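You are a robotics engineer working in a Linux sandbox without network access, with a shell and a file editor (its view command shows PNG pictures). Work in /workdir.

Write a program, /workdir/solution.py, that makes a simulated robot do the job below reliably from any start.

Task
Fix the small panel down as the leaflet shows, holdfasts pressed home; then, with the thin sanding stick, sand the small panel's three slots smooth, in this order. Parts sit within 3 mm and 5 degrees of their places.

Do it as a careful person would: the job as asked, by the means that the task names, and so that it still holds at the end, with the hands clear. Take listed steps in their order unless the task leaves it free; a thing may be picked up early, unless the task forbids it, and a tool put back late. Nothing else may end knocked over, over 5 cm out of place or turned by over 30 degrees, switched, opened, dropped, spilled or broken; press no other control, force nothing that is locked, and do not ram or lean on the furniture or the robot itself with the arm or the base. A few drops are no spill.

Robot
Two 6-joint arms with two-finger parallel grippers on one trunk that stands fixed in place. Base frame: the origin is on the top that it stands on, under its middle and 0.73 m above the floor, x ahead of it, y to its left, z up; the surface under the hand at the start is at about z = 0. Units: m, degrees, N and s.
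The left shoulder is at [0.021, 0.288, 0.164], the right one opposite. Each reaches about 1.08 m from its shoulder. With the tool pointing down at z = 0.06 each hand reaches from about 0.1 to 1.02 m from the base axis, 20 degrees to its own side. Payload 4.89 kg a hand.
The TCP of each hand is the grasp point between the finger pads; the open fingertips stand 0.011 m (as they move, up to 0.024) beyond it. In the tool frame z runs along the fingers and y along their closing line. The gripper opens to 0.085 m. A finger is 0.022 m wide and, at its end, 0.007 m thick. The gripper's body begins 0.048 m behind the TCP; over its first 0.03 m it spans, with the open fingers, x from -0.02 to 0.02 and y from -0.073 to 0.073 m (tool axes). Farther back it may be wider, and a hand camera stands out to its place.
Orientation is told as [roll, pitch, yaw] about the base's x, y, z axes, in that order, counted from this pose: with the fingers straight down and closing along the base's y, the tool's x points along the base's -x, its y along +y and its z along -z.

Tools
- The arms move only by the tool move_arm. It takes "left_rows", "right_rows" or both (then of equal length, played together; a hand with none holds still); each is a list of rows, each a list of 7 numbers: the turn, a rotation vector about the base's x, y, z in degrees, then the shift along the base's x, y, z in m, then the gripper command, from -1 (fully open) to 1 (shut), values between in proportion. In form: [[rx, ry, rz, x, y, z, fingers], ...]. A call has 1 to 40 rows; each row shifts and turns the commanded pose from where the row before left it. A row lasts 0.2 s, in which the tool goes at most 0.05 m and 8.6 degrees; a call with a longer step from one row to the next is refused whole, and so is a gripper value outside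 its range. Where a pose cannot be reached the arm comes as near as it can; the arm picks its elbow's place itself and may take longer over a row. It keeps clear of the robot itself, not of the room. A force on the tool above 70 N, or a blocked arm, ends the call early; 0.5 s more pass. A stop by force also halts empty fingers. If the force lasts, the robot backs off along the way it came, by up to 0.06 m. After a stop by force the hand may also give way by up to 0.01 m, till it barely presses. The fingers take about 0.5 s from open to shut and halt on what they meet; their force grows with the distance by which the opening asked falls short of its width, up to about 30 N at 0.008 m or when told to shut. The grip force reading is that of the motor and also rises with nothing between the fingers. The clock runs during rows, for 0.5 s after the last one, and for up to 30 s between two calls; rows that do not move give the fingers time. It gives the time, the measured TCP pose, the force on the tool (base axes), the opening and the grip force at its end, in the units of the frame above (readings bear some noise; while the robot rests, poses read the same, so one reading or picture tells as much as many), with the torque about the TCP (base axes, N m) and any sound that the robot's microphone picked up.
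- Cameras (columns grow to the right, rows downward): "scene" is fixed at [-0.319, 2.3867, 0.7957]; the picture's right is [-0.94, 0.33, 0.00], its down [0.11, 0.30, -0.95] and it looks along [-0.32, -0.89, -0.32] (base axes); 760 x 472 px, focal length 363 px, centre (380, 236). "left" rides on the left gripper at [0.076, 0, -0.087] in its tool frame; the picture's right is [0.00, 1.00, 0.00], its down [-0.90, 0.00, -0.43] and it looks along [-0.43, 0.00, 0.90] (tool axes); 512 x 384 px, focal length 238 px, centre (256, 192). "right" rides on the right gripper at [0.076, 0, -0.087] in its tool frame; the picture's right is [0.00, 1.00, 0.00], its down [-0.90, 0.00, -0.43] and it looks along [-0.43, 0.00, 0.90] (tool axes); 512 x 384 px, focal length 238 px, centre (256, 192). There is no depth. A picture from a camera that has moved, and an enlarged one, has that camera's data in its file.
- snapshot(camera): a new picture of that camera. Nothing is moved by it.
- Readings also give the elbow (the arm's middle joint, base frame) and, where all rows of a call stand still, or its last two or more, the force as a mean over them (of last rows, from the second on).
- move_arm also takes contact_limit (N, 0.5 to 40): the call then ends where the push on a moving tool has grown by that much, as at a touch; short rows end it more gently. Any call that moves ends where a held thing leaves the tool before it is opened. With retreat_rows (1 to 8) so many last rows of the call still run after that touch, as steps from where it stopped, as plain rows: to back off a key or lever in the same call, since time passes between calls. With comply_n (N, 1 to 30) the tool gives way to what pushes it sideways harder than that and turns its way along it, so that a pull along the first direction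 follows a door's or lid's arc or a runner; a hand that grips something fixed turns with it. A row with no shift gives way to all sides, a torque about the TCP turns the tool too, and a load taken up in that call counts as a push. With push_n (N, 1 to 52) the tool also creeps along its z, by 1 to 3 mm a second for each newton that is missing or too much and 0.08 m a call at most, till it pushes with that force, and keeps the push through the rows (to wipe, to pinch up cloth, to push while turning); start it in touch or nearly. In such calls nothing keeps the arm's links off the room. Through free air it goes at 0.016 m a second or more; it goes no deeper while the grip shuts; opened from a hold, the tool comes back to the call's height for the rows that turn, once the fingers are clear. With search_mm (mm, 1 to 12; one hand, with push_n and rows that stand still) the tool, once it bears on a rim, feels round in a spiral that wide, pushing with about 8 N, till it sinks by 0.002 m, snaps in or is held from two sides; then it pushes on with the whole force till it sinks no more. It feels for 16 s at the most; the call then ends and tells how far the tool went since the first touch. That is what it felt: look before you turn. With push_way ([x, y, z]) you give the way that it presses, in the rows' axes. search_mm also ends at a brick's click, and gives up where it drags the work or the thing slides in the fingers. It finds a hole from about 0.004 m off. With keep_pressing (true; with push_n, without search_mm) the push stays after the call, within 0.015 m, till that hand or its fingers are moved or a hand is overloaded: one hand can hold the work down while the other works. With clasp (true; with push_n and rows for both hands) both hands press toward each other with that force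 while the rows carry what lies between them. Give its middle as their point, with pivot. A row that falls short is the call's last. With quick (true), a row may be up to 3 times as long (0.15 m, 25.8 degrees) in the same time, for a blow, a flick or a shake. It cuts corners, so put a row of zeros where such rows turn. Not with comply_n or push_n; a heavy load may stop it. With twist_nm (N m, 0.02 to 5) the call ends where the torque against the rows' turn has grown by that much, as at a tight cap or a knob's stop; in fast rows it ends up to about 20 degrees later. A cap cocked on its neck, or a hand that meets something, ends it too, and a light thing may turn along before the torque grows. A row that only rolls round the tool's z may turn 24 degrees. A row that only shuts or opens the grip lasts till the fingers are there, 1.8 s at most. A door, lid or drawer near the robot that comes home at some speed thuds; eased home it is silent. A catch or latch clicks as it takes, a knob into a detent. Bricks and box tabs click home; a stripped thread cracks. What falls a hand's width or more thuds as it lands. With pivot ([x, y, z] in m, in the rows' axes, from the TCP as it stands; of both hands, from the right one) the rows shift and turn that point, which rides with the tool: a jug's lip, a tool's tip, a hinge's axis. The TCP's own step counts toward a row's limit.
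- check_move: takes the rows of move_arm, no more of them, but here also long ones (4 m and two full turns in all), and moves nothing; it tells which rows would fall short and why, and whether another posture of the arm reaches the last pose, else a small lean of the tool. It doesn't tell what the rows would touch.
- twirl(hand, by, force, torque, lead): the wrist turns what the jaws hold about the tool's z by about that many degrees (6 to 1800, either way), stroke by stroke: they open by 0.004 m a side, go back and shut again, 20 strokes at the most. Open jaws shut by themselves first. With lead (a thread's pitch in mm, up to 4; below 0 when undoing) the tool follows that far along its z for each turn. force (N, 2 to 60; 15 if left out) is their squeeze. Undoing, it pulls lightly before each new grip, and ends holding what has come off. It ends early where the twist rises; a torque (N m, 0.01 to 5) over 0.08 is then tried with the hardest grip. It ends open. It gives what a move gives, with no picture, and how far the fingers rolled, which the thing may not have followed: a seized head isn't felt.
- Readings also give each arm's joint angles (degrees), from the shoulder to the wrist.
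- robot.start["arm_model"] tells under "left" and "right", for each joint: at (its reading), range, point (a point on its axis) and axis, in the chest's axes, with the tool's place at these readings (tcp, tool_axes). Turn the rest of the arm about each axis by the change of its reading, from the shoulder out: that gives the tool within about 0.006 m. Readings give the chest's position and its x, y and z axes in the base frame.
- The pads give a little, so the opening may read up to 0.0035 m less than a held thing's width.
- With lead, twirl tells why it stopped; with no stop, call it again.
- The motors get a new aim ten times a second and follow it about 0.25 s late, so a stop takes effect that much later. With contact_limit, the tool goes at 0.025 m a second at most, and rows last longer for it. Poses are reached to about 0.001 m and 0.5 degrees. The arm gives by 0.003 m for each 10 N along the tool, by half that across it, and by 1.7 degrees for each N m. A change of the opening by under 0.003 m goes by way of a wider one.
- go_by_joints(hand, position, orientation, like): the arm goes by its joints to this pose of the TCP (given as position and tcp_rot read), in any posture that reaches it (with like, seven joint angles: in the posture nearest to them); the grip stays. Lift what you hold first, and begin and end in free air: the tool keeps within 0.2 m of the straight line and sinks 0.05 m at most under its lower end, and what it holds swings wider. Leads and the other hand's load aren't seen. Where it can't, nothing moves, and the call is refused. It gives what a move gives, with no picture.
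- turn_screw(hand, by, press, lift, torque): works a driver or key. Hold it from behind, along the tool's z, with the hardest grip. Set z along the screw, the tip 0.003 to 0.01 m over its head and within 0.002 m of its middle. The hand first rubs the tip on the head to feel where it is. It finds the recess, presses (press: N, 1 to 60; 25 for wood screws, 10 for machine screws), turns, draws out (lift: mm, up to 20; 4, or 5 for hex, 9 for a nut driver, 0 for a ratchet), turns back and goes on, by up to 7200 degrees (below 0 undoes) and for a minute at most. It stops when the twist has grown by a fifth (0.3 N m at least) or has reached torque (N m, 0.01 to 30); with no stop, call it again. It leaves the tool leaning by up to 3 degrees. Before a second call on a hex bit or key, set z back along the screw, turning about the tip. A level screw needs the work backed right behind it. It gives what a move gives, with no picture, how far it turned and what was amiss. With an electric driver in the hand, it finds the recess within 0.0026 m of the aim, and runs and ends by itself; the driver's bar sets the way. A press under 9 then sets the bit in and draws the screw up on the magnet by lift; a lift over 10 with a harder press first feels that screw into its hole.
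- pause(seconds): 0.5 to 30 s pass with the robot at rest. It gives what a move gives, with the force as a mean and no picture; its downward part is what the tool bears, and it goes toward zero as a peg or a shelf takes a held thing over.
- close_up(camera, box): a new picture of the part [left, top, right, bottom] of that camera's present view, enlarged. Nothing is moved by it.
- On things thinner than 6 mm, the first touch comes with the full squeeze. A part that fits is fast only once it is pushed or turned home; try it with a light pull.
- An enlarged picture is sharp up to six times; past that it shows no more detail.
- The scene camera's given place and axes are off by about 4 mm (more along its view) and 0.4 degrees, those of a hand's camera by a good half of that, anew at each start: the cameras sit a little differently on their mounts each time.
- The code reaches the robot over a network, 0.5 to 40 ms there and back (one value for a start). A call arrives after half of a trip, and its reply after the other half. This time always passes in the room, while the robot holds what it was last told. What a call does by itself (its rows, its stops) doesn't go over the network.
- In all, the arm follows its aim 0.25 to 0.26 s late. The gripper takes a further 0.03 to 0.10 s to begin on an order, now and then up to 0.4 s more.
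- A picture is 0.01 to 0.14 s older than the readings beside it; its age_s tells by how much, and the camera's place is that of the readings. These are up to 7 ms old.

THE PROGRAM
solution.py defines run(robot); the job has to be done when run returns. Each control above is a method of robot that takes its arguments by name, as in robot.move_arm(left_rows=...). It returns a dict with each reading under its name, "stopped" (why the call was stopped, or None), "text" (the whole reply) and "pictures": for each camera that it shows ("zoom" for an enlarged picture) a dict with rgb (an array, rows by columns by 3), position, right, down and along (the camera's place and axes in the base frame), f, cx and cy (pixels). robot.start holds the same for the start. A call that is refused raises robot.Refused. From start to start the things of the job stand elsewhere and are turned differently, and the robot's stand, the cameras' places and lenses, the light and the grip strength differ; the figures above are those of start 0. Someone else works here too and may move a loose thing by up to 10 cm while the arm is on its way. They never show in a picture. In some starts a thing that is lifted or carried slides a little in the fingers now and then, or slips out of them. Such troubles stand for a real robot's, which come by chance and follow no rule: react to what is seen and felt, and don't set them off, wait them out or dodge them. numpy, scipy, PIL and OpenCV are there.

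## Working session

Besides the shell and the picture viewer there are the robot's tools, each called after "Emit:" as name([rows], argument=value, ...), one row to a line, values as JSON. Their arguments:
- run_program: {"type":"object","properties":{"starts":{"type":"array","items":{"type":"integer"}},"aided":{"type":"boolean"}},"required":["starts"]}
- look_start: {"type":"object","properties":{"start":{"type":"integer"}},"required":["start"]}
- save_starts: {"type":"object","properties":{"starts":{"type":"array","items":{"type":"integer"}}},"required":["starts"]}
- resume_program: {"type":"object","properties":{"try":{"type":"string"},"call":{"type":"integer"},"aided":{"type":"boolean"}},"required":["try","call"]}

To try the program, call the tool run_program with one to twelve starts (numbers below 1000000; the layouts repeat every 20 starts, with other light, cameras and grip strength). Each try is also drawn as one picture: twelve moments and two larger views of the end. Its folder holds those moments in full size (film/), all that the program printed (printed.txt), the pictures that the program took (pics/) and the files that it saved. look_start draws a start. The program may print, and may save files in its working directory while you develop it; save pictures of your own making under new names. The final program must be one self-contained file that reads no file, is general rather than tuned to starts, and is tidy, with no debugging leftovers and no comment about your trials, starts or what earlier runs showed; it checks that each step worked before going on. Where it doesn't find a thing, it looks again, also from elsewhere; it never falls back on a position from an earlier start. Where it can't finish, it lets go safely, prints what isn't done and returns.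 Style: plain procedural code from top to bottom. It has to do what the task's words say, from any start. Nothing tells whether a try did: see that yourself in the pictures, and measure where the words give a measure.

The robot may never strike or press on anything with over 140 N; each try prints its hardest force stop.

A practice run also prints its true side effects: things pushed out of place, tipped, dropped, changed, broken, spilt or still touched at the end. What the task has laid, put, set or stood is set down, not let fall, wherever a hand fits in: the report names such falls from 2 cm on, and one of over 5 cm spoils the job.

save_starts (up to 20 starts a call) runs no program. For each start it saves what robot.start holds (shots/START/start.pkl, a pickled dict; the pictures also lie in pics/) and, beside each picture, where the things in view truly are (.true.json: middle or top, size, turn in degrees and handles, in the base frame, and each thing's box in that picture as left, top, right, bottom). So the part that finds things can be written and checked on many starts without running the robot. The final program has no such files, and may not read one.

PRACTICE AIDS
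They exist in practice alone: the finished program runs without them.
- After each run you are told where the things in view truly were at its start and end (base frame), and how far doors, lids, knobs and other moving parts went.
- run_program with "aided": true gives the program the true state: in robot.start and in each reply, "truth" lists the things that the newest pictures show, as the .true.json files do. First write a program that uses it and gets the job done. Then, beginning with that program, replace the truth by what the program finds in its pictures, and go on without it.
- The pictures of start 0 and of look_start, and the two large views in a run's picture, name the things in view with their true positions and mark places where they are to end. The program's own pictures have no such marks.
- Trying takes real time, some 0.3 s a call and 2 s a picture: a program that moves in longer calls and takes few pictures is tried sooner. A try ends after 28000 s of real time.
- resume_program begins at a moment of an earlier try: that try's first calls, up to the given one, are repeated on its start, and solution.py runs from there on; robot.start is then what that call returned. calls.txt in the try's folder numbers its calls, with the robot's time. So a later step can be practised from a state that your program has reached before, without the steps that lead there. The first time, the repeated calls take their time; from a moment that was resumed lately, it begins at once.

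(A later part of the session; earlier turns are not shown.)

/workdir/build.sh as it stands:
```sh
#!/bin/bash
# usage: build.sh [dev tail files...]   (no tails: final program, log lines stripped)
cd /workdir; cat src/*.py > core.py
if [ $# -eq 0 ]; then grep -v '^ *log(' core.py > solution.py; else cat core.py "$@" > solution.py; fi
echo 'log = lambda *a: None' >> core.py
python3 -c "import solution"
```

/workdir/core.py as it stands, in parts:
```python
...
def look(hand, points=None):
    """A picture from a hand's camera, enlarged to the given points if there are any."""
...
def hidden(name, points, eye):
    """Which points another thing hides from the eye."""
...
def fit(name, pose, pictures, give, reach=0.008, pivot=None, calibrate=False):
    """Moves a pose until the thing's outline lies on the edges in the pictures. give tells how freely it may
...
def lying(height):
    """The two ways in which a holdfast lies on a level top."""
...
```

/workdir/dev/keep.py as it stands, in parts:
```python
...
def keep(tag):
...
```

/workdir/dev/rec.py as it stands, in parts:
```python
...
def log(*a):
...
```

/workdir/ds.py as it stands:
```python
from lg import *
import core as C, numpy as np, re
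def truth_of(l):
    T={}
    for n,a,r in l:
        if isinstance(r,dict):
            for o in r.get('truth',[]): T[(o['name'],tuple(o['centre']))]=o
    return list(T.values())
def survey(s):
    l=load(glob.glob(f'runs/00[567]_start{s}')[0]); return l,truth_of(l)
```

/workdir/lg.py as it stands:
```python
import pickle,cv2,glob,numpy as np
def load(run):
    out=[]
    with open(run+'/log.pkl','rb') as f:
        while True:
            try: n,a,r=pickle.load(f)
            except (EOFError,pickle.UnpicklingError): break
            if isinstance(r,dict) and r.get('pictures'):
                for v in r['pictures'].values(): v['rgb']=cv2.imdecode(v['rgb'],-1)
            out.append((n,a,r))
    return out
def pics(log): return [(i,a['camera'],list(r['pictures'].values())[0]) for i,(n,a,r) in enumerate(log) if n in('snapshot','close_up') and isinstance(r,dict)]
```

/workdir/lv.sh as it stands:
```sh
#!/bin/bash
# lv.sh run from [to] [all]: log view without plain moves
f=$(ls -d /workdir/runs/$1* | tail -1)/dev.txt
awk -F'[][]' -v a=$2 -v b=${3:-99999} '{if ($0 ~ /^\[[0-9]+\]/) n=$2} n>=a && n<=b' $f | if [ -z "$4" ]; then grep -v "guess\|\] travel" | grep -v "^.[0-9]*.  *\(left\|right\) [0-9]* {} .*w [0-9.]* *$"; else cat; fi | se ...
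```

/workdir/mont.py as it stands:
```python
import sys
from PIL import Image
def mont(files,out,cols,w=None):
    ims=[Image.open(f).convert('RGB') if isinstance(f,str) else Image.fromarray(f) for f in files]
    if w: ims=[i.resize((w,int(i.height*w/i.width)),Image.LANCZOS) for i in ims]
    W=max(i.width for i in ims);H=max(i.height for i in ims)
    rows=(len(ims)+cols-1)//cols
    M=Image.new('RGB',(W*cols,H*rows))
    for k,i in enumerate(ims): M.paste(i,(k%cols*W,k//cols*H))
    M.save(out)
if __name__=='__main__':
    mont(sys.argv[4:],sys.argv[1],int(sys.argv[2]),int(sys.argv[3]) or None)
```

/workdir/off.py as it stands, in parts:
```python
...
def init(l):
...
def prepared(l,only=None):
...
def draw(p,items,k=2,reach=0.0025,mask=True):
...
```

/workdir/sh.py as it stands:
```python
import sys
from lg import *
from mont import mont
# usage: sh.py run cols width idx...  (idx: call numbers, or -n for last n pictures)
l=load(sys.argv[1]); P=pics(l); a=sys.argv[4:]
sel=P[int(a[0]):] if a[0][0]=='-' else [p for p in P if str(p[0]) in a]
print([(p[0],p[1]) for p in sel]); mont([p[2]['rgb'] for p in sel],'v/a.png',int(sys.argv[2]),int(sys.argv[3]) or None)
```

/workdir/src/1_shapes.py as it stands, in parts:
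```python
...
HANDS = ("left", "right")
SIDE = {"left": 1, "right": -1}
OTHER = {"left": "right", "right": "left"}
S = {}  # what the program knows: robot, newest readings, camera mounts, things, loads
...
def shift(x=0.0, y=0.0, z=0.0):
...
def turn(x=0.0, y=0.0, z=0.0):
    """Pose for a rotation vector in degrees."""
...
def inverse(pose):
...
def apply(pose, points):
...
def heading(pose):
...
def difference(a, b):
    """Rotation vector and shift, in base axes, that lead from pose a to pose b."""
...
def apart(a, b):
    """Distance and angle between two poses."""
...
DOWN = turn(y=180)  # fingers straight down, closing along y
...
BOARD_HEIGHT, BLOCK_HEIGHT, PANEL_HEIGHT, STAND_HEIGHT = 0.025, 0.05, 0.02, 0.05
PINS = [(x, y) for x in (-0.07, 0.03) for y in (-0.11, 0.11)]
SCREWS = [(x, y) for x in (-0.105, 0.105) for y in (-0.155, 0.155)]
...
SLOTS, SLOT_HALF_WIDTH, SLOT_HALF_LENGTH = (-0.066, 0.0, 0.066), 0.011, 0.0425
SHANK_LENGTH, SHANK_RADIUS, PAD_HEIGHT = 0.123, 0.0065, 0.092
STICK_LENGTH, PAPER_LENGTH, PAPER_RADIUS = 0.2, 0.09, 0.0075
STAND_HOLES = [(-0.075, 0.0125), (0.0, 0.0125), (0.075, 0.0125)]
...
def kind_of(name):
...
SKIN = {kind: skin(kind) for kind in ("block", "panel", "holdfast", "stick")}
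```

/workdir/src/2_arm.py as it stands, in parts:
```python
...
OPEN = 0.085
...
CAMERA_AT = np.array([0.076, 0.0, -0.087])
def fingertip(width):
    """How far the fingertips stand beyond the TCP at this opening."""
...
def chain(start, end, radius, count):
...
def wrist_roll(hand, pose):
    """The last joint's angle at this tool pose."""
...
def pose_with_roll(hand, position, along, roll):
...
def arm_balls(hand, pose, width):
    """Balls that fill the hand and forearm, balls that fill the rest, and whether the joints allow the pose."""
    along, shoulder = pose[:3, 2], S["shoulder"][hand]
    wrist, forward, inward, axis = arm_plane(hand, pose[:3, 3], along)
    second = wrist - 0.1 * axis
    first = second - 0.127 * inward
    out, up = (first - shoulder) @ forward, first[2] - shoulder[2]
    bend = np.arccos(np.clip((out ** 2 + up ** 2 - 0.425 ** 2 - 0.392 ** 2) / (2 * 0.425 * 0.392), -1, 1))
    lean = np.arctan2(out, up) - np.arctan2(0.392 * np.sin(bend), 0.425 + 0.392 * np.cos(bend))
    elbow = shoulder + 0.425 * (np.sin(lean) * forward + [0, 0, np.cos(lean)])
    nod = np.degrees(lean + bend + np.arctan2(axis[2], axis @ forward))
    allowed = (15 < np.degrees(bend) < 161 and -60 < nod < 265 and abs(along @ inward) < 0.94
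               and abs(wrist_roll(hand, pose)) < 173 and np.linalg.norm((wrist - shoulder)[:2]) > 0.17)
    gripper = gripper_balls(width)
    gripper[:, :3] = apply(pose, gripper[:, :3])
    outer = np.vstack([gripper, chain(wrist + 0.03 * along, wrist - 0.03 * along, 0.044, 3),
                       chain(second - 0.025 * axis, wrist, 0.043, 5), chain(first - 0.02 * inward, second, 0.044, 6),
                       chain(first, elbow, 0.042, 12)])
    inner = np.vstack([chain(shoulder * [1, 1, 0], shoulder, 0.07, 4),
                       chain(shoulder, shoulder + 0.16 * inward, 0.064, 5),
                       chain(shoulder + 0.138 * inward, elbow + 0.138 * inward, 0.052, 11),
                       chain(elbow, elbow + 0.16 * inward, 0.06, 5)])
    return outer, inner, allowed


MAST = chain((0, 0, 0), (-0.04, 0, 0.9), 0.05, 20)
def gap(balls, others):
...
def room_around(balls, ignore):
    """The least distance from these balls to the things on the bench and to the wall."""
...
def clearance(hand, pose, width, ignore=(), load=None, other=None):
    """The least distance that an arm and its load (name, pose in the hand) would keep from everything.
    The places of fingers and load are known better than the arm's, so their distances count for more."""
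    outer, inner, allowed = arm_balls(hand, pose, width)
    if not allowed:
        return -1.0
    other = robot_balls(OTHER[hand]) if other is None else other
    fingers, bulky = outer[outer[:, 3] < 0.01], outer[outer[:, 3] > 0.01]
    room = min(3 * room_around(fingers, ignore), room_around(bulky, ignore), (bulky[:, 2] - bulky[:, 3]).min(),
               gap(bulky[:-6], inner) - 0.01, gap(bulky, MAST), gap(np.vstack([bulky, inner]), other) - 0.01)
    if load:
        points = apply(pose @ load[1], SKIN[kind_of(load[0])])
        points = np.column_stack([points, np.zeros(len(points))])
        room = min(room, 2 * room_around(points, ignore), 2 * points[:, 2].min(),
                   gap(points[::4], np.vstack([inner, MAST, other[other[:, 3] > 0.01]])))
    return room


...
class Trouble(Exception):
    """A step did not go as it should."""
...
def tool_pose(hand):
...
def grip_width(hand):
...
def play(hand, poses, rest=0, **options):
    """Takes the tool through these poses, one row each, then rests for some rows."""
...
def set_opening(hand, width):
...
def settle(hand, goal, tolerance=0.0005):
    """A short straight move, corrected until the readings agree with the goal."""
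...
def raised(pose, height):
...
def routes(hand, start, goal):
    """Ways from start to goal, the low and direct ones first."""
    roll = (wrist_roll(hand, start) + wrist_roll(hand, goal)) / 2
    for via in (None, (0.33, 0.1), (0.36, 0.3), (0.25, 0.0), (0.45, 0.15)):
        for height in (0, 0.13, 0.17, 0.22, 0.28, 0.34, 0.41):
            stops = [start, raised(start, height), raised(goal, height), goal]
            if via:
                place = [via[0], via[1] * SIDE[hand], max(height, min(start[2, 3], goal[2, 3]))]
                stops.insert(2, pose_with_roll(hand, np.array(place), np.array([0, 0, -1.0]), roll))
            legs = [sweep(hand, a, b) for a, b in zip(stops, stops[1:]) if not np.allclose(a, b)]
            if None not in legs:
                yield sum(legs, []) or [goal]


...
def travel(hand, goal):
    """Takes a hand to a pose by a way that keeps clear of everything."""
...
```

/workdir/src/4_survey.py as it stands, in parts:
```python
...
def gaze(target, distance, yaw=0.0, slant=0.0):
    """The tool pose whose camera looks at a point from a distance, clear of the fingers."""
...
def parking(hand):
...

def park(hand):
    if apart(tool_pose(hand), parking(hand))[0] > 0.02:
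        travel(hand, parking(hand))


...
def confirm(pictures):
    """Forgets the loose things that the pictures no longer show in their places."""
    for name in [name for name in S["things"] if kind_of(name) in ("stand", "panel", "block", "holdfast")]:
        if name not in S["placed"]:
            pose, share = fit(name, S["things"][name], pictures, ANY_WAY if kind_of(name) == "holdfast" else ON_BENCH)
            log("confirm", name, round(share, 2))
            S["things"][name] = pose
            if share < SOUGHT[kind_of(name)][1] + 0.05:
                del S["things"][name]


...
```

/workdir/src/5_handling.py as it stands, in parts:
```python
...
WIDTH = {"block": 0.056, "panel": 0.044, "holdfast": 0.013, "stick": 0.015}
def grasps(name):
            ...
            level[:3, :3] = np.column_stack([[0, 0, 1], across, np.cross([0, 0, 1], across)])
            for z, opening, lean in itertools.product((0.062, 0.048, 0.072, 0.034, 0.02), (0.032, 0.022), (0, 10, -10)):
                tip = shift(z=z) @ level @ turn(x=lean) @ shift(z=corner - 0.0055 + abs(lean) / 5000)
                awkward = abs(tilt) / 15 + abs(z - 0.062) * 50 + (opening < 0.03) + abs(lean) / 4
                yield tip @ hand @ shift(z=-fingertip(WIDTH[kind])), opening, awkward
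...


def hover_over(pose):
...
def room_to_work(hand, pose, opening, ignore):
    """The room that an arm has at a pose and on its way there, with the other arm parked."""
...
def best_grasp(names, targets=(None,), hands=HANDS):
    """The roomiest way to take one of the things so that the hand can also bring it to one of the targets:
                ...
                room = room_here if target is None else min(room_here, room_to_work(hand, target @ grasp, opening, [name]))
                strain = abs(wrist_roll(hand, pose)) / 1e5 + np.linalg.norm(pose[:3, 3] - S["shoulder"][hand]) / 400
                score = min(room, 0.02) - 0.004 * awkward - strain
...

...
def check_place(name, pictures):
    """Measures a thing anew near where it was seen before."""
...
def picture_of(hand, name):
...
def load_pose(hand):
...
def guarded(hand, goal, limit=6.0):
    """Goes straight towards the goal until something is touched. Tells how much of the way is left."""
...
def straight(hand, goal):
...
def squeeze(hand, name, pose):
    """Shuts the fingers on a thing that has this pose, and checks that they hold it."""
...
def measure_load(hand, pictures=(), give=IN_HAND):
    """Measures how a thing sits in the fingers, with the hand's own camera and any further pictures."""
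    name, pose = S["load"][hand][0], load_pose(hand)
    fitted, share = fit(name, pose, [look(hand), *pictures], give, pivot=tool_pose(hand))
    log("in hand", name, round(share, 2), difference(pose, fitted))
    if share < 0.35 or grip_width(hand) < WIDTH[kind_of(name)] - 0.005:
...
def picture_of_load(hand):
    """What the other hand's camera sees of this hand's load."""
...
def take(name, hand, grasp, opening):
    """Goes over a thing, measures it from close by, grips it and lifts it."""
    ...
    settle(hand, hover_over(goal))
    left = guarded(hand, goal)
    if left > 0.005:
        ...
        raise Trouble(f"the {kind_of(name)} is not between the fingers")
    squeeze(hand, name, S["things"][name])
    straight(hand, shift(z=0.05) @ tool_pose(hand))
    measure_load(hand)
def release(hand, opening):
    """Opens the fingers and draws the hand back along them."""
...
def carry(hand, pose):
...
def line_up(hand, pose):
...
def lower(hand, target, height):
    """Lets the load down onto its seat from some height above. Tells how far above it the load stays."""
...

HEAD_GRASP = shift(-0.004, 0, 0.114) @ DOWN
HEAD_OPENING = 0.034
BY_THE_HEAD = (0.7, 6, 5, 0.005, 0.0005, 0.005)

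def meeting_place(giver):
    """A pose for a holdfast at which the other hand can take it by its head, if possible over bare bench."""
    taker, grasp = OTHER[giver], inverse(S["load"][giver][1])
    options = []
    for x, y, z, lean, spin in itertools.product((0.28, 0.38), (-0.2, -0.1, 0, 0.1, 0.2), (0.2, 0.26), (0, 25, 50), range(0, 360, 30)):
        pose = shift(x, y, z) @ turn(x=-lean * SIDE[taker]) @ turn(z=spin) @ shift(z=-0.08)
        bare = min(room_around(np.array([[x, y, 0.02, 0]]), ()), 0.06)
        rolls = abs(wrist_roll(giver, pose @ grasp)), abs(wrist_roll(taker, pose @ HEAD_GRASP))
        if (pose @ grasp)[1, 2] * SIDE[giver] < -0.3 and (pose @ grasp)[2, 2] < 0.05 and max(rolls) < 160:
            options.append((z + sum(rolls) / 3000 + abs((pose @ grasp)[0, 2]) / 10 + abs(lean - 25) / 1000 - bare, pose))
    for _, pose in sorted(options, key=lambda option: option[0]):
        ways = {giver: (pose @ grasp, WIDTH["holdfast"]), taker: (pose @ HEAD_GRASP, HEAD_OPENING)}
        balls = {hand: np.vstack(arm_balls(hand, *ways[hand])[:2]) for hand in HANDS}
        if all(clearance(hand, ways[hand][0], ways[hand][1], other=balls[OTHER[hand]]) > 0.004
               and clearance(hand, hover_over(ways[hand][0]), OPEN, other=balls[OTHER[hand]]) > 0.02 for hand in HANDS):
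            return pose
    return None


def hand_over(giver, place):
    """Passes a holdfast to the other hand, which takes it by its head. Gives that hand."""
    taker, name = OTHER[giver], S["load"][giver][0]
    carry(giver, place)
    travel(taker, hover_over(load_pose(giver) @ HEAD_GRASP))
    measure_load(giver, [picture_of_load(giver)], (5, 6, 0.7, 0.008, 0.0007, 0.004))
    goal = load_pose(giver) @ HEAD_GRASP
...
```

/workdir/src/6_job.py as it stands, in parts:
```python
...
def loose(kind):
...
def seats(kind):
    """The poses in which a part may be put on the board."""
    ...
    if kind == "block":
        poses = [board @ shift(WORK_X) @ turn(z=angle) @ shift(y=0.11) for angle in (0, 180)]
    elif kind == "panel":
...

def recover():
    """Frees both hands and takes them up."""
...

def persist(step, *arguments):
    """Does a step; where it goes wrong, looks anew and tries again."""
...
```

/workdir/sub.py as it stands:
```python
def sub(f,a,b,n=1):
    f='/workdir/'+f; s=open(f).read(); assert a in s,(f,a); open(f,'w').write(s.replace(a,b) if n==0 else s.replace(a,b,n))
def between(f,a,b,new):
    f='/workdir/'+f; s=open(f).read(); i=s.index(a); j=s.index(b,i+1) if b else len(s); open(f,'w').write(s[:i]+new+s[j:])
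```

```bash
cd /workdir && python3 - <<'EOF'
from sub import *
sub('src/2_arm.py','''    inner = np.vstack([chain(shoulder * [1, 1, 0], shoulder, 0.07, 4),
''','''    cap = [[*(shoulder + 0.19 * inward + 0.04 * (np.cos(a) * forward + [0, 0, np.sin(a)])), 0.026] for a in np.arange(10) * np.pi / 5]
    inner = np.vstack([chain(shoulder * [1, 1, 0], shoulder, 0.07, 4), cap,
''')
sub('src/2_arm.py','gap(points[::4], np.vstack([inner, MAST, other[other[:, 3] > 0.01]])))','gap(points[::3], np.vstack([inner, MAST, other[other[:, 3] > 0.01]])) - 0.01)')
between('src/2_arm.py','    for via in (None','            legs =','''    middle = (start[1, 3] + goal[1, 3]) / 2
    for via in (None, (0.34, middle), (0.42, middle), (0.38, start[1, 3]), (0.36, 0.3 * SIDE[hand]), (0.25, 0.0)):
        for height in (0, 0.13, 0.17, 0.22, 0.28, 0.34, 0.41):
            stops = [start, raised(start, height), raised(goal, height), goal]
            if via:
                place = np.array([*via, max(height, (start[2, 3] + goal[2, 3]) / 2)])
                stops.insert(2, pose_with_roll(hand, place, np.array([0, 0, -1.0]), roll))
''')
sub('src/5_handling.py','''strain = abs(wrist_roll(hand, pose)) / 1e5 + np.linalg.norm(pose[:3, 3] - S["shoulder"][hand]) / 400''',
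'''reach = np.linalg.norm(pose[:3, 3] - S["shoulder"][hand])
                strain = abs(wrist_roll(hand, pose)) / 1e5 + reach / 400 + max(reach - 0.68, 0) / 16''')
sub('src/1_shapes.py','for y in (-0.11, 0.11)]','for y in (-0.109, 0.109)]')
sub('src/6_job.py','shift(y=0.11)','shift(y=PINS[1][1])')
open('src/4_survey.py','a').write('''

def watch(hand, points, views):
    """Takes a hand to the first of the views (distance, yaw, slant) from which it sees these points freely."""
    for view in views:
        pose = gaze(np.mean(points, axis=0), *view)
        if not hidden("", points, apply(pose, CAMERA_AT)).any() and clearance(hand, pose, OPEN) > 0.03:
            log("watch", hand, view)
            return travel(hand, pose)
    raise Trouble(f"the {hand} hand finds no place to look from")
''')
EOF
cat > dev/res.py <<'EOF'

import base64
def resume(robot):
    S.update(pickle.loads(base64.b64decode(STATE))); S.update(robot=robot, now=robot.start)
EOF
cat > state.sh <<'EOF'
#!/bin/bash
echo "STATE = '$(base64 -w0 $(ls -d /workdir/runs/$1*|tail -1)/$2.pkl)'" > /workdir/dev/state.py
EOF
chmod +x state.sh; ./state.sh 010 panel
cat > dev/t3.py <<'EOF'

def hold():
    name, hand, grasp, opening, _ = best_grasp(loose('holdfast'))
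    take(name, hand, grasp, opening)
    place = meeting_place(hand); log('place', place)
    hand = hand_over(hand, place)
    target = min(seats('holdfast'), key=lambda p: -SIDE[hand] * p[1, 3])
    park(OTHER[hand])
    carry(hand, shift(z=0.085) @ target)
    straight(hand, shift(z=-0.05) @ tool_pose(hand))
    side = SIDE[OTHER[hand]]
    watch(OTHER[hand], apply(load_pose(hand), [[0, 0, 0], [0, 0, 0.08]]),
          [(d, 90 * side + a, s) for s in (55, 45, 35) for d in (0.3, 0.38) for a in (0, -15, 15)])
    measure_load(hand, [picture_of_load(hand)], BY_THE_HEAD)
    line_up(hand, shift(z=0.03) @ target)
    measure_load(hand, [picture_of_load(hand)], BY_THE_HEAD)
    S['hand'] = hand; S['target'] = target
    keep('above')
    lower(hand, target, 0.028)
    picture_of_load(hand)
    play(hand, [tool_pose(hand)], rest=7, push_n=8); log('pushed', difference(target, load_pose(hand)))
    picture_of_load(hand); look(hand)
    release(hand, HEAD_OPENING)
    check_place(name, [picture_of(OTHER[hand], name), picture_of(hand, name)]); log(difference(target, S['things'][name]))
    set_opening(hand, 0)
    top = S['things'][name] @ shift(z=SHANK_LENGTH) @ DOWN @ shift(z=-fingertip(0))
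    top[:3, :3] = (target @ DOWN)[:3, :3]
    settle(hand, shift(z=0.01) @ top)
    guarded(hand, shift(z=-0.005) @ top, 4)
    for n in (5, 10, 15, 20, 30, 40, 50):
        play(hand, [tool_pose(hand)], rest=7, push_n=n); log('pushed', n, difference(top, tool_pose(hand)))
    straight(hand, hover_over(tool_pose(hand)))
    set_opening(hand, HEAD_OPENING)
    check_place(name, [picture_of(OTHER[hand], name), picture_of(hand, name)]); log(difference(target, S['things'][name]))
    settle(hand, S['things'][name] @ HEAD_GRASP)
    set_opening(hand, 0)
    guarded(hand, shift(z=0.006) @ tool_pose(hand), 6)
    set_opening(hand, HEAD_OPENING)
    straight(hand, hover_over(tool_pose(hand)))
    check_place(name, [picture_of(OTHER[hand], name), picture_of(hand, name)]); log(difference(target, S['things'][name]))
    set_opening(hand, OPEN)
    S['placed'].add(name)
def run(robot):
    resume(robot)
    persist(hold); keep('one')
    persist(hold); keep('two')
EOF
./build.sh dev/keep.py dev/state.py dev/res.py dev/t3.py dev/rec.py; tail -3 runs/010_start0/calls.txt; sed -n 128,134p runs/010_start0/calls.txt
```

```text
196 322.2 s move_arm
197 322.2 s close_up
198 322.3 s snapshot
128 219.8 s move_arm
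129 221.3 s move_arm
130 221.4 s snapshot
131 221.8 s check_move
132 228.2 s move_arm
133 228.4 s check_move
134 231.4 s move_arm
```

Emit:
resume_program(try="runs/010_start0", call=132)

```text
start 0: the program ran to its end; ended at 497 s after 171 calls; force stops 0; side effects: sand dog0 is still touched; picture: runs/011_start0/film.png
truly, at the start (base frame, m): bearer block middle [0.234, -0.114, 0.032], turned -112.0 degrees; bearer block middle [0.297, -0.23, 0.032], turned -91.0 degrees; small panel middle [0.271, 0.441, 0.01], turned -68.0 degrees; holdfast middle [0.539, -0.067, 0.009], turned 161.0 degrees; holdfast middle [0.324, -0.32, 0.009], turned -99.0 degrees; thin sanding stick middle [0.482, -0.165, 0.108], turned -132.0 degrees; leaflet middle [0.576, 0.24, 0.133], turned -95.0 degrees; tool stand middle [0.515, -0.233, 0.025], turned -55.0 degrees; leaflet middle [0.644, -0.725, 0.133], turned -90.0 degrees
truly, at the end (base frame, m): bearer block middle [0.315, 0.206, 0.057], turned 90.0 degrees; bearer block middle [0.315, -0.012, 0.057], turned -90.0 degrees; small panel middle [0.316, 0.096, 0.085], turned -90.0 degrees; holdfast middle [0.33, -0.14, 0.06], turned -152.0 degrees; holdfast middle [0.394, 0.196, 0.067], turned -91.0 degrees; thin sanding stick middle [0.482, -0.165, 0.108], turned -132.0 degrees; tool stand middle [0.515, -0.233, 0.025], turned -55.0 degrees; leaflet middle [0.576, 0.24, 0.133], turned -95.0 degrees
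Trouble: the holdfast does not sit in the fingers as it should
CRASH ~^^^^^^^^^^^^^^
  File "solution.py", line 962, in carry
    travel(hand, pose @ inverse(S["load"][hand][1]))
                 ~~~~~^~~~~~~~~~~~~~~~~~~~~~~~~~~~~
ValueError: matmul: Input operand 0 does not have enough dimensions (has 0, gufunc core with signature (n?,k),(k,m?)->(n?,m?) requires 1)
```

```bash
cd /workdir && ls runs | tail -2; ./lv.sh 011 0
```

```text
010_start0
011_start0
[0] grasp ('holdfast', 'right', ([-0.0147, 0.0024, -0.9999]), ([-0.0015, 0.0189, 0.062 ]), 0.032) 0.019121245966050686
[6] check holdfast 0.91 (([2.0135, 0.0798, 0.3647]), ([ 0.0002, -0.0004, 0.0016]))
[12] right 21 {'contact_limit': 6.0} [ 0.3284 -0.2991 0.0274] F [-0.7 0.2 0.5] w 0.0326 
[17] before closing 0.8289473684210527
[20] in hand holdfast 0.79 (([ 0.0059, -0.1444, 0.1347]), ([ 0. , -0.0002, 0.0026]))
[20] place [[-1. -0. 0. 0.38 ]
 [ 0. -0.9063 0.4226 -0.2338]
 [-0. 0.4226 0.9063 0.1275]
 [ 0. 0. 0. 1. ]]
[26] in hand holdfast 0.94 (([ 0.1585, -3.6513, -7.2122]), ([-0.0005, 0.0062, -0.0025]))
[30] left 20 {'contact_limit': 4.0} [ 0.3819 -0.1805 0.2304] F [ 0.1 -0.9 -0.1] w 0.0343 
[39] in hand holdfast 0.89 (([ 1.1673, 0.4528, -0.0802]), ([ 0.0001, 0.0018, -0.0025]))
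[44] watch right (0.3, -105, 55)
[48] in hand holdfast 0.87 (([1.0826, 0.2986, 0.981 ]), ([ 0. , 0.0025, -0.0015]))
[54] in hand holdfast 0.86 (([ 0.5133, -0.0844, 0.3245]), ([ 0.0001, 0.0013, -0.0001]))
[54] KEPT above
[59] left 9 {'contact_limit': 10.0} [0.414 0.1962 0.1213] F [ 0.5 -0.4 -3.6] w 0.0139 ['heard: snap', "stopped in row 8 (left hand): contact's line, as far along as the tool got"]
[59] lowered (([ 0.2127, -0.2304, 0.3544]), ([0.0004, 0.0007, 0.0011]))
[61] left 8 {'push_n': 8} [0.414 0.1962 0.1213] F [-2.1 0.4 5. ] w 0.0139 
[61] pushed (([ 0.2127, -0.2304, 0.3544]), ([0.0004, 0.0007, 0.0011]))
[67] check holdfast 0.86 (([-0.1563, 0.2099, -0.709 ]), ([-0.0004, -0.0007, -0.0001]))
[67] (([ 0.0557, -0.0213, -0.3546]), ([0. , 0. , 0.001]))
[73] left 6 {'contact_limit': 4} [0.4178 0.1962 0.1524] F [ 1.1 -0.6 0.4] w 0.0 ["stopped in row 4 (left hand): contact's line, as far along as the tool got"]
[74] left 8 {'push_n': 5} [0.4178 0.1962 0.1523] F [-0.9 0.8 5.2] w 0.0 
[74] pushed 5 (([ 0.2119, -0.5035, 0.0533]), ([0.0004, 0.0005, 0.0011]))
[75] left 8 {'push_n': 10} [0.4179 0.1962 0.1523] F [-2.4 1. 8.6] w 0.0 
[75] pushed 10 (([ 0.2119, -0.4035, 0.0532]), ([0.0005, 0.0005, 0.0011]))
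[76] left 8 {'push_n': 15} [0.4179 0.1961 0.1523] F [-4.2 1.7 16.6] w 0.0 
[76] pushed 15 (([ 0.2119, -0.4035, 0.0532]), ([0.0005, 0.0004, 0.0011]))
[77] left 8 {'push_n': 20} [0.4179 0.1961 0.1523] F [-3.4 0.9 19. ] w 0.0 
[77] pushed 20 (([ 0.2119, -0.4035, 0.0532]), ([0.0005, 0.0004, 0.0011]))
[78] left 8 {'push_n': 30} [0.418 0.1961 0.1522] F [-7.1 2.8 31.8] w 0.0 
[78] pushed 30 (([ 0.2119, -0.5035, 0.0533]), ([0.0006, 0.0004, 0.001 ]))
[79] left 8 {'push_n': 40} [0.418 0.196 0.1522] F [-9.6 3.5 38.8] w 0.0 
[79] pushed 40 (([ 0.2114, -0.5037, -0.0467]), ([0.0006, 0.0003, 0.001 ]))
[80] left 8 {'push_n': 50} [0.418 0.196 0.1522] F [-12.2 2.9 49.5] w 0.0 
[80] pushed 50 (([ 0.2114, -0.5037, -0.0467]), ([0.0006, 0.0003, 0.001 ]))
[84] check holdfast 0.88 (([-0.0263, 0.0568, 0.2683]), ([-0. , 0.0001, -0.0001]))
[84] (([ 0.0293, 0.0355, -0.0864]), ([0. , 0.0001, 0.0009]))
[88] left 4 {'contact_limit': 6} [0.4137 0.1959 0.118 ] F [-0.4 -0.2 -0.6] w 0.0142 ["stopped in row 2 (left hand): contact's line, as far along as the tool got"]
[92] check holdfast 0.87 (([ 0.3673, -0.1262, -0.4296]), ([0.0002, 0.0005, 0.0001]))
[92] (([ 0.3968, -0.0905, -0.5159]), ([0.0002, 0.0007, 0.001 ]))
[93] KEPT one
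[93] grasp ('holdfast 2', 'right', ([-0.1682, 0.0449, -0.9847]), ([-0.0044, -0.0205, 0.048 ]), 0.032) 0.002812929368720796
[101] check holdfast 2 0.88 (([-1.4813, -3.673 , 0.144 ]), ([-0.0002, 0.0013, 0.0012]))
[107] right 21 {'contact_limit': 6.0} [ 0.5257 -0.0456 0.0307] F [ 0.3 -0.5 0.3] w 0.032 
[112] before closing 0.845073989354412
[115] in hand holdfast 2 0.81 (([-0.8269, 0.5676, 0.11 ]), ([-0.0007, 0.0006, -0.0037]))
[115] place [[ 1. 0. 0. 0.38 ]
 [ 0. 0.9063 0.4226 -0.2338]
 [ 0. -0.4226 0.9063 0.1275]
 [ 0. 0. 0. 1. ]]
[122] in hand holdfast 2 0.14 (([14.2552, 1.7543, 11.9881]), ([ 0.0006, 0.029 , -0.0106]))
[122] TROUBLE the holdfast does not sit in the fingers as it should
[125] right 21 {'contact_limit': 15.0} [ 0.3606 -0.3143 0.221 ] F [-0.6 -0.1 -0.2] w 0.0238 
[151] confirm stand 0.79
[151] things [('board', ([0.3355, 0.0969, 0.025 ]), (-0.1)), ('leaflet', ([0.5759, 0.2396, 0. ]), (-4.9)), ('leaflet 2', ([ 0.6455, -0.7289, 0. ]), (0.2)), ('stand', ([ 0.5143, -0.2328, -0. ]), (-55.0)), ('stick', ([ 0.4832, -0.1664, 0.008 ]), (-60.6)), ('bloc
[151] grasp ('holdfast 2', 'left', ([-0.0019, 0.0037, -1. ]), ([-0.0012, 0.019 , 0.072 ]), 0.032) 0.014630517275268429
[159] check holdfast 2 0.93 (([ 0.4064, -0.5187, 0.2196]), ([-0.0005, -0.0006, 0.0002]))
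[163] left 20 {'contact_limit': 6.0} [ 0.3561 -0.1398 0.0275] F [ 0.4 -0.2 -0.1] w 0.0319 
[168] before closing 0.8470588235294118
[171] in hand holdfast 2 0.76 (([1.119 , 0.7081, 0.1041]), ([-0.001 , 0.0007, 0.0052]))
[171] place None
[171] Traceback (most recent call last):
 File "solution.py", line 1164, in run
 try: _run(_Rec(robot))
 ~~~~^^^^^^^^^^^^^
 File "solution.py", line 1136, in run
 persist(hold); keep('two')
 ~~~~~~~^^^^^^
 File "solution.py", line 1076, in persist
 step(*arguments)
 ~~~~^^^^^^^^^^^^
 File "solution.py", line 1096, in hold
 hand = hand_over(hand, place)
 File "solution.py", line 1006, in hand_over
 carry(giver, place)
 ~~~~~^^^^^^^^^^^^^^
 File "solution.py", line 962, in carry
 travel(hand, pose @ inverse(S["load"][hand][1]))
 ~~~~~^~~~~~~~~~~~~~~~~~~~~~~~~~~~~
ValueError: matmul: Input operand 0 does not have enough dimensions (has 0, gufunc core with signature (n?,k),(k,m?)->(n?,m?) requires 1)
```

```bash
cd /workdir && python3 - <<'EOF'
from lg import *
l=load('runs/011_start0'); print([(i,h) for i,h,p in pics(l)])
EOF
python3 sh.py runs/011_start0 3 0 17 20 25 26 53 92 112 115 121 122 168 171; ./lv.sh 011 112 122 all
```

```text
[(3, 'right'), (6, 'right'), (17, 'right'), (20, 'right'), (25, 'left'), (26, 'right'), (38, 'right'), (39, 'left'), (47, 'right'), (48, 'left'), (53, 'right'), (54, 'left'), (60, 'right'), (62, 'right'), (63, 'left'), (66, 'right'), (67, 'left'), (83, 'right'), (84, 'left'), (91, 'right'), (92, 'left'), (98, 'right'), (101, 'right'), (112, 'right'), (115, 'right'), (121, 'left'), (122, 'right'), (131, 'left'), (134, 'left'), (137, 'left'), (142, 'right'), (145, 'right'), (148, 'right'), (151, 'right'), (156, 'left'), (159, 'left'), (168, 'left'), (171, 'left')]
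[(17, 'right'), (20, 'right'), (25, 'left'), (26, 'right'), (53, 'right'), (92, 'left'), (112, 'right'), (115, 'right'), (121, 'left'), (122, 'right'), (168, 'left'), (171, 'left')]
[112] before closing 0.845073989354412
[113] right 4 {} [ 0.5248 -0.0451 0.0296] F [1.1 0. 0.5] w 0.0137 
[114] right 7 {} [ 0.5238 -0.0454 0.0794] F [ 0.2 0.3 -2.7] w 0.0137 
[115] in hand holdfast 2 0.81 (([-0.8269, 0.5676, 0.11 ]), ([-0.0007, 0.0006, -0.0037]))
[115] place [[ 1. 0. 0. 0.38 ]
 [ 0. 0.9063 0.4226 -0.2338]
 [ 0. -0.4226 0.9063 0.1275]
 [ 0. 0. 0. 1. ]]
[116] travel right [ 0.3752 -0.2346 0.1812] margin 0.005 rows 44 top 0.28 ends 0.013366830922411081 0.0658500676286349
[117] right 46 {} [ 0.3816 -0.229 0.28 ] F [-0.3 -0.2 -2.3] w 0.0137 
[118] right 46 {} [ 0.3767 -0.2348 0.1819] F [ 0.5 0. -1.9] w 0.0137 
[119] travel left [ 0.3777 -0.1473 0.3127] margin 0.03 rows 19 top 0.39578425005044876 ends 0.10185227000999954 0.07961527736126321
[120] left 21 {} [ 0.3777 -0.1478 0.3131] F [0.8 0. 0.1] w 0.0852 
[122] in hand holdfast 2 0.14 (([14.2552, 1.7543, 11.9881]), ([ 0.0006, 0.029 , -0.0106]))
[122] TROUBLE the holdfast does not sit in the fingers as it should
```

View /workdir/v/a.png

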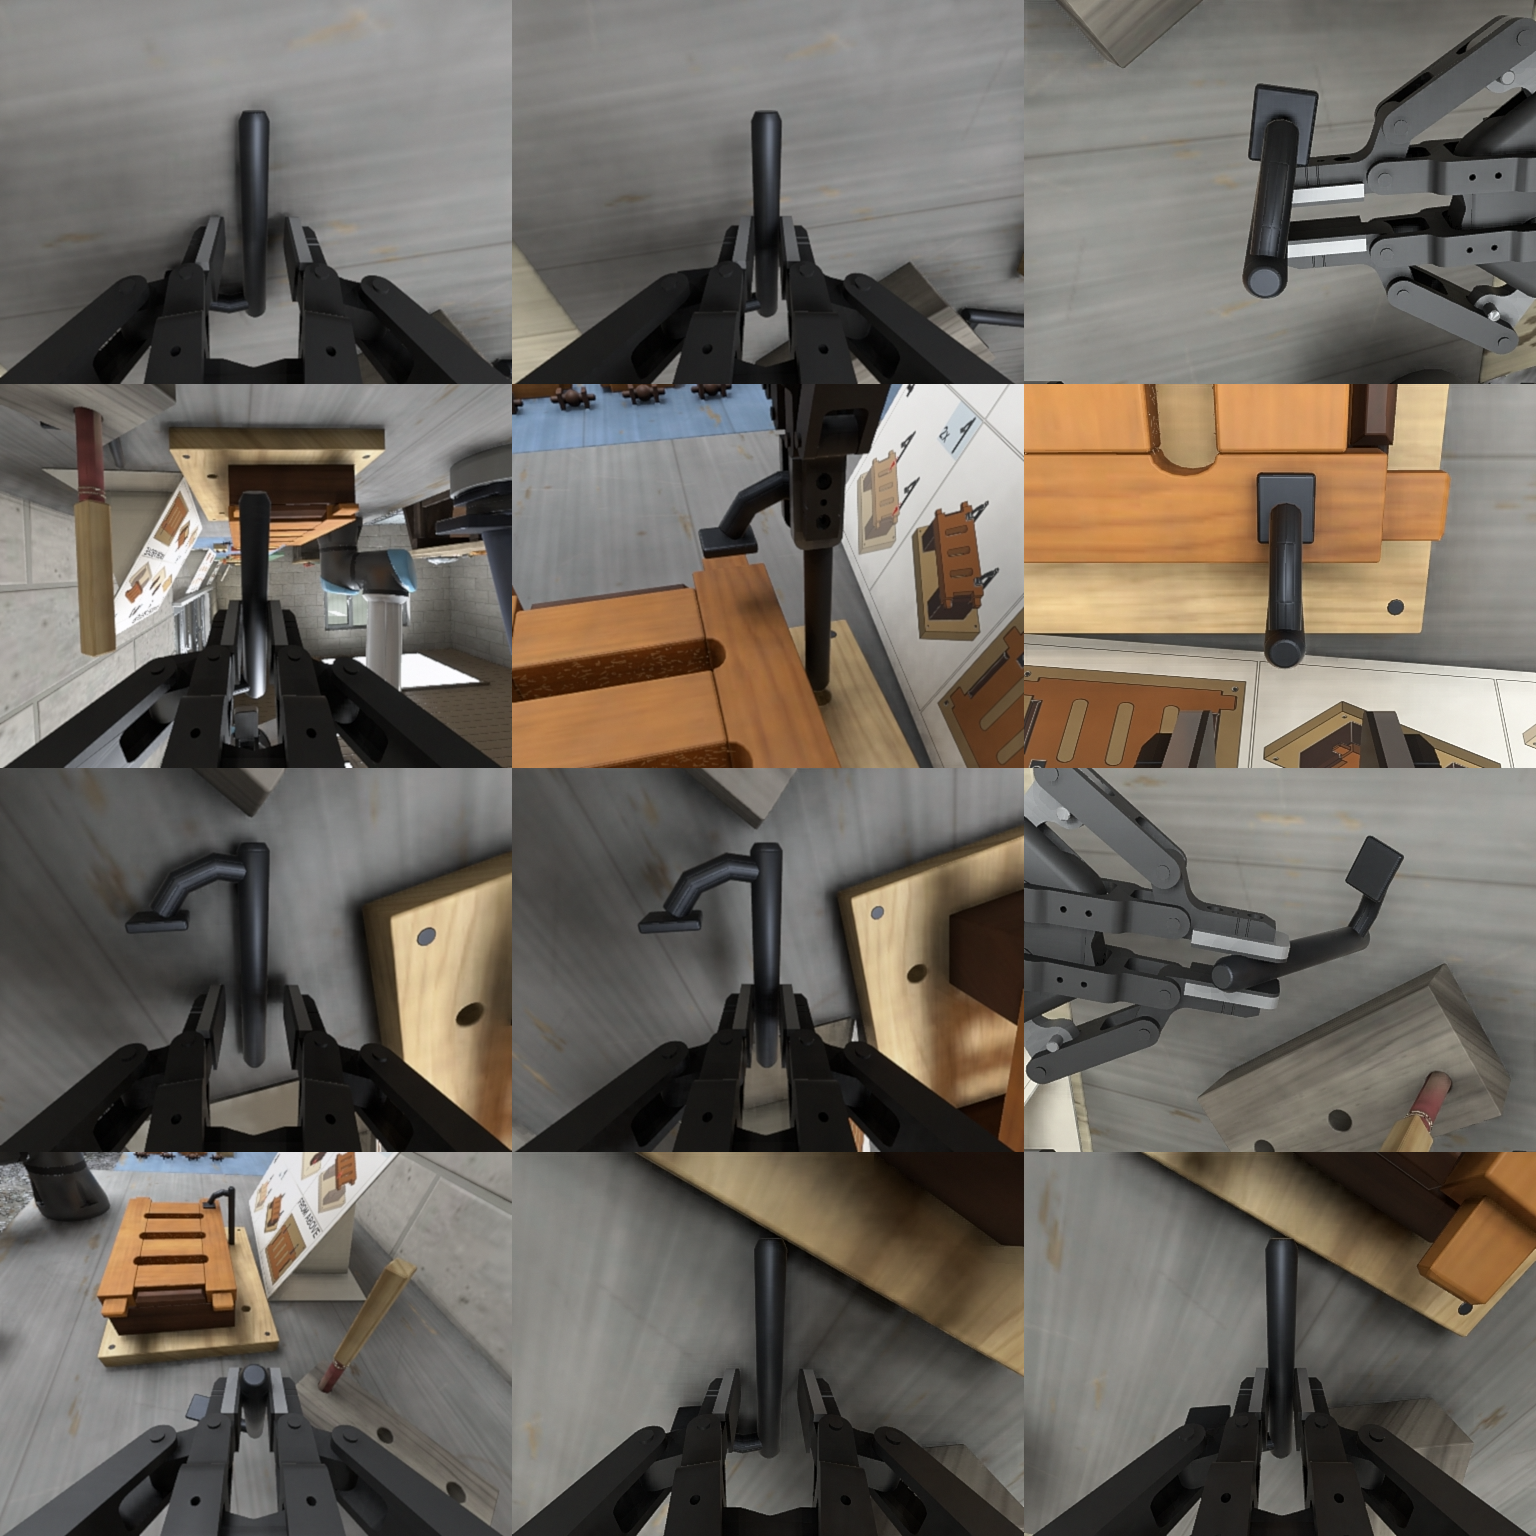

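```bash
cd /workdir && cat > t7.py <<'EOF'
from off import *
from mont import mont
run='runs/011_start0'
l=load('runs/010_start0'); init(l); l=load(run); K=pickle.load(open(run+'/one.pkl','rb')); S['mount']=K['mount']; T=K['things']; S['things']={k:v for k,v in T.items()}
P=prepared(l,[91,92,115,53])
ims=[draw(P[91],[],2,mask=False)[100:600,200:900],draw(P[91],[('holdfast',T['holdfast'])],2,mask=False)[100:600,200:900]]
mont(ims,'v/a.png',2)
print(T['holdfast'][:3,3],T['panel'][:3,3])
EOF
OMP_NUM_THREADS=1 python3 t7.py
```

```text
[0.4176 0.1965 0.0039] [0.3147 0.0968 0.075 ]
```

View /workdir/v/a.png

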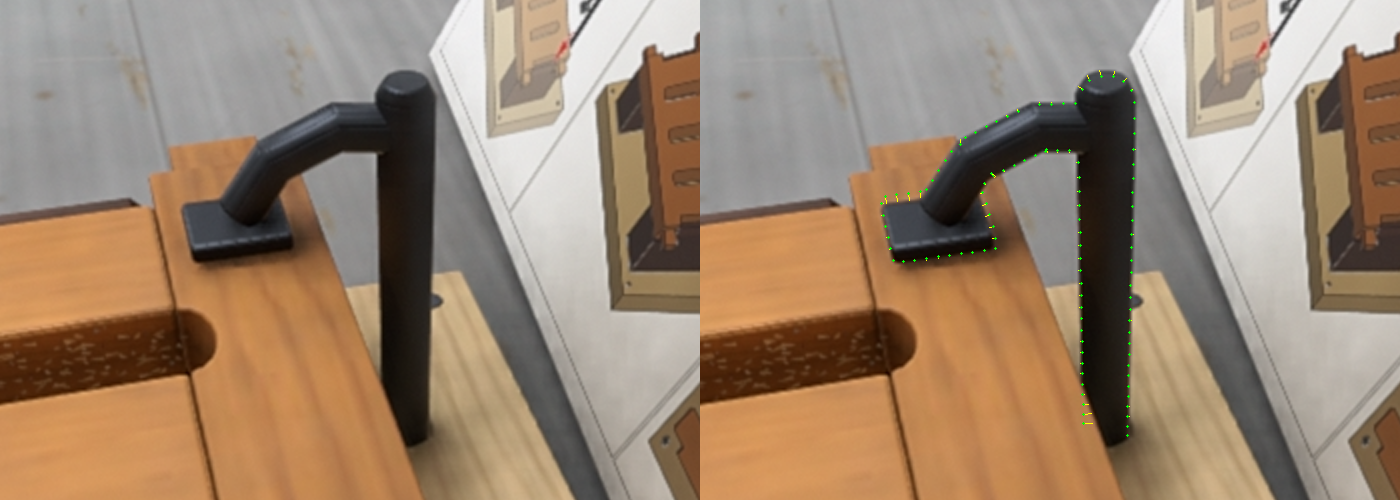

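```bash
cd /workdir && python3 - <<'EOF'
from sub import *
sub('src/1_shapes.py','0.123, 0.0065, 0.092','0.123, 0.0065, 0.091')
sub('src/1_shapes.py','STICK_LENGTH, PAPER','BALANCE = 0.072  # a holdfast balances about this far from its tip\nSTICK_LENGTH, PAPER')
sub('src/5_handling.py','(0.062, 0.048, 0.072, 0.034, 0.02)','(BALANCE, 0.066, 0.077, 0.058)')
sub('src/5_handling.py','abs(z - 0.062) * 50','abs(z - BALANCE) * 200')
sub('src/5_handling.py','shift(-0.004, 0, 0.114) @ DOWN','shift(-0.004, 0, 0.12) @ DOWN')
between('src/5_handling.py','    left = guarded(hand, goal)','    share = fit(name','''    deeper = 0.004 * (kind_of(name) == "holdfast")  # a thin thing is gripped as deep as the fingers can go
    left = guarded(hand, goal @ shift(z=deeper), 4.0)
    if left > deeper + 0.0035:
        raise Trouble(f"the fingers touched something on their way to the {kind_of(name)}")
    settle(hand, tool_pose(hand) @ shift(z=-0.0012) if S["now"]["stopped"] else goal @ shift(z=deeper))
''')
sub('src/5_handling.py','''    fitted, share = fit(name, pose, [look(hand), *pictures], give, pivot=tool_pose(hand))
''','''    pictures, pivot = [look(hand), *pictures], tool_pose(hand) @ shift(z=0.015)
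    fitted, share = fit(name, pose, pictures, give, pivot=pivot)
    for swing in (10, -10, 20, -20) if share < 0.65 else ():
        other = fit(name, pivot @ turn(y=swing) @ inverse(pivot) @ pose, pictures, give, pivot=pivot)
        fitted, share = other if other[1] > share + 0.1 else (fitted, share)
''')
between('src/5_handling.py','def meeting_place','def hand_over','''def meeting_place(giver):
    """A pose for a holdfast at which the other hand can take it by its head: near, low and over bare bench."""
    taker, grasp = OTHER[giver], inverse(S["load"][giver][1])
    options = []
    for x, y, z, lean, spin in itertools.product((0.28, 0.35, 0.42), np.arange(-0.3, 0.31, 0.1), (0.15, 0.2, 0.26),
                                                 (0, 25, 50), range(0, 360, 30)):
        pose = shift(x, y, z) @ turn(x=-lean * SIDE[taker]) @ turn(z=spin) @ shift(z=-0.08)
        giving = pose @ grasp
        if giving[1, 2] * SIDE[giver] < -0.3 and giving[2, 2] < 0.05:
            rolls = wrist_roll(giver, giving), wrist_roll(taker, pose @ HEAD_GRASP), wrist_roll(giver, tool_pose(giver))
            bare = min(room_around(np.array([[x, y, 0.02, 0]]), ()), 0.07)
            effort = (abs(rolls[0] - rolls[2]) + abs(rolls[1])) / 3000 + abs(giving[0, 2]) / 20 + abs(lean - 25) / 1000
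            options.append((z + effort + apart(giving, tool_pose(giver))[0] / 10 - 2 * bare, pose))
    for _, pose in sorted(options, key=lambda option: option[0]):
        ways = {giver: (pose @ grasp, WIDTH["holdfast"]), taker: (pose @ HEAD_GRASP, HEAD_OPENING)}
        balls = {hand: np.vstack(arm_balls(hand, *ways[hand])[:2]) for hand in HANDS}
        if all(clearance(hand, hover_over(ways[hand][0]), OPEN, other=balls[OTHER[hand]]) > 0.025
               and clearance(hand, *ways[hand], other=balls[OTHER[hand]]) > 0.002
               and clearance(hand, *ways[hand], load=S["load"][hand], other=MAST) > 0.03 for hand in HANDS):
            log("meeting", pose[:3, 3], pose[:3, 2], pose[:3, 0])
            return pose
    raise Trouble("there is no place to pass the holdfast from hand to hand")


''')
sub('src/5_handling.py','def hand_over(giver, place):','def hand_over(giver):')
sub('src/5_handling.py','    carry(giver, place)\n','    carry(giver, meeting_place(giver))\n')
open('src/5_handling.py','a').write('''

def free_spot(hand):
    """The nearest pose at which the hand can lay its load flat on bare bench, with room all round."""
    name, held = S["load"][hand]
    pose = load_pose(hand)
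    if kind_of(name) == "holdfast":
        rest = lying(0)[int((S["lifted from"][2, 1]) < 0)][0]
    else:
        rest = np.eye(4)
    other = np.vstack(arm_balls(OTHER[hand], parking(OTHER[hand]), OPEN)[:2])
    options = []
    for x, y, angle in itertools.product(np.arange(0.2, 0.47, 0.04), np.arange(-0.48, 0.49, 0.04), range(0, 360, 30)):
        spot = shift(x, y) @ turn(z=angle) @ rest
        if abs(y - S["things"]["board"][1, 3]) < 0.48 and np.hypot(x - 0.06, abs(y) - 0.42) > 0.26:
            options.append((apart(pose, spot) @ np.array([1, 0.001]), spot))
    options.sort(key=lambda option: option[0])
    for wanted in (0.06, 0.035, 0.015):
        for _, spot in options:
            points = apply(spot, SKIN[kind_of(name)][::5])
            if (room_around(np.column_stack([points, np.zeros(len(points))]), ()) > wanted
                    and room_to_work(hand, spot @ inverse(held), WIDTH[kind_of(name)] + 0.02, ()) > wanted / 4):
                return spot
    raise Trouble(f"there is no room to lay the {kind_of(name)} down")


def lay_down(hand):
    """Sets the load down on bare bench and lets go of it."""
    spot = free_spot(hand)
    log("lay down", spot[:3, 3])
    park(OTHER[hand])
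    carry(hand, shift(z=0.1) @ spot)
    guarded(hand, shift(z=-0.106) @ tool_pose(hand))
    release(hand, grip_width(hand) + 0.016)
''')
sub('src/5_handling.py','''    squeeze(hand, name, S["things"][name])
''','''    S["lifted from"] = S["things"][name]
    squeeze(hand, name, S["things"][name])
''')
between('src/6_job.py','def recover','def persist','''def press_home(hand, name):
    """Presses on a holdfast's head with the shut fingertips, then tries it with a light pull."""
    pose = S["things"][name]
    top = shift(*apply(pose, (0, 0, SHANK_LENGTH + fingertip(0)))) @ turn(z=heading(pose)) @ DOWN
    set_opening(hand, 0.0)
    settle(hand, shift(z=0.012) @ top)
    if abs(guarded(hand, shift(z=-0.008) @ top, 4.0) - 0.008) > 0.005:
        raise Trouble("the fingertips did not meet the holdfast's head")
    play(hand, [tool_pose(hand)], rest=9, push_n=30)
    straight(hand, shift(z=0.015) @ tool_pose(hand))
    set_opening(hand, HEAD_OPENING)
    guarded(hand, pose @ HEAD_GRASP)
    set_opening(hand, 0.0)
    fast = guarded(hand, shift(z=0.007) @ tool_pose(hand), 6.0) > 0.004
    if not fast:
        guarded(hand, shift(z=-0.01) @ tool_pose(hand), 10.0)
    release(hand, HEAD_OPENING)
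    return fast


def set_holdfast():
    """Takes a holdfast up, stands it in its hole with the pad on the panel, and presses it home."""
    choice = best_grasp(loose("holdfast"))
    if not choice:
        raise Trouble("there is no way to grip the holdfast")
    name, giver, grasp, opening, _ = choice
    take(name, giver, grasp, opening)
    hand = hand_over(giver)
    target = min(seats("holdfast"), key=lambda pose: -SIDE[hand] * pose[1, 3])
    park(giver)
    carry(hand, shift(z=0.085) @ target)
    straight(hand, shift(z=-0.05) @ tool_pose(hand))
    watch(giver, apply(load_pose(hand), [[0, 0, 0], [0, 0, 0.08]]),
          [(distance, 90 * SIDE[giver] + yaw, slant) for slant in (55, 45, 35) for distance in (0.3, 0.38) for yaw in (0, -15, 15)])
    measure_load(hand, [picture_of_load(hand)], BY_THE_HEAD)
    line_up(hand, shift(z=0.03) @ target)
    measure_load(hand, [picture_of_load(hand)], BY_THE_HEAD)
    lower(hand, target, 0.028)
    release(hand, HEAD_OPENING)
    check_place(name, [picture_of(giver, name), picture_of(hand, name)])
    if not (press_home(hand, name) or press_home(hand, name)):
        raise Trouble("the holdfast does not hold fast")
    check_place(name, [picture_of(giver, name), picture_of(hand, name)])
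    log("seated", difference(target, S["things"][name]))
    S["placed"].add(name)


def recover():
    """Frees both hands and takes them up."""
    for hand in HANDS:
        if S["load"][hand] and grip_width(hand) > 0.006:
            lay_down(hand)
        S["load"][hand] = None
        if tool_pose(hand)[2, 3] < 0.2:
            set_opening(hand, min(grip_width(hand) + 0.01, OPEN))
            guarded(hand, hover_over(tool_pose(hand)), 15.0)
        set_opening(hand, OPEN)


''')
sub('src/4_survey.py','''def park(hand):
''','''def park(hand):
    S["opening"][hand] = S["opening"][hand] if S["load"][hand] else OPEN
''')
EOF
cat > dev/t3.py <<'EOF'

def run(robot):
    resume(robot)
    persist(set_holdfast); keep('one')
    persist(set_holdfast)
    for h in HANDS: park(h)
    keep('two')
EOF
./build.sh dev/keep.py dev/state.py dev/res.py dev/t3.py dev/rec.py;  OMP_NUM_THREADS=1 python3 t5.py | sed 's/| pan[^|]*//;s/| sti [^ ]* [^ ]* [^ ]* [^ ]*//' | grep -v "^$"
```

```text
Traceback (most recent call last):
  File "/workdir/t5.py", line 14, in <module>
    b=C.best_grasp(names,targets); out.append(desc(b))
                                              ~~~~^^^
  File "/workdir/t5.py", line 7, in desc
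    return '%s %s tilt%d room%.0f awk%.1f'%(n[:3],h[0],np.degrees(np.arccos(-p[2,2])),S['room'][0]*1000,S['room'][1])
                                                                                      ~^^^^^^^^
KeyError: 'room'
```

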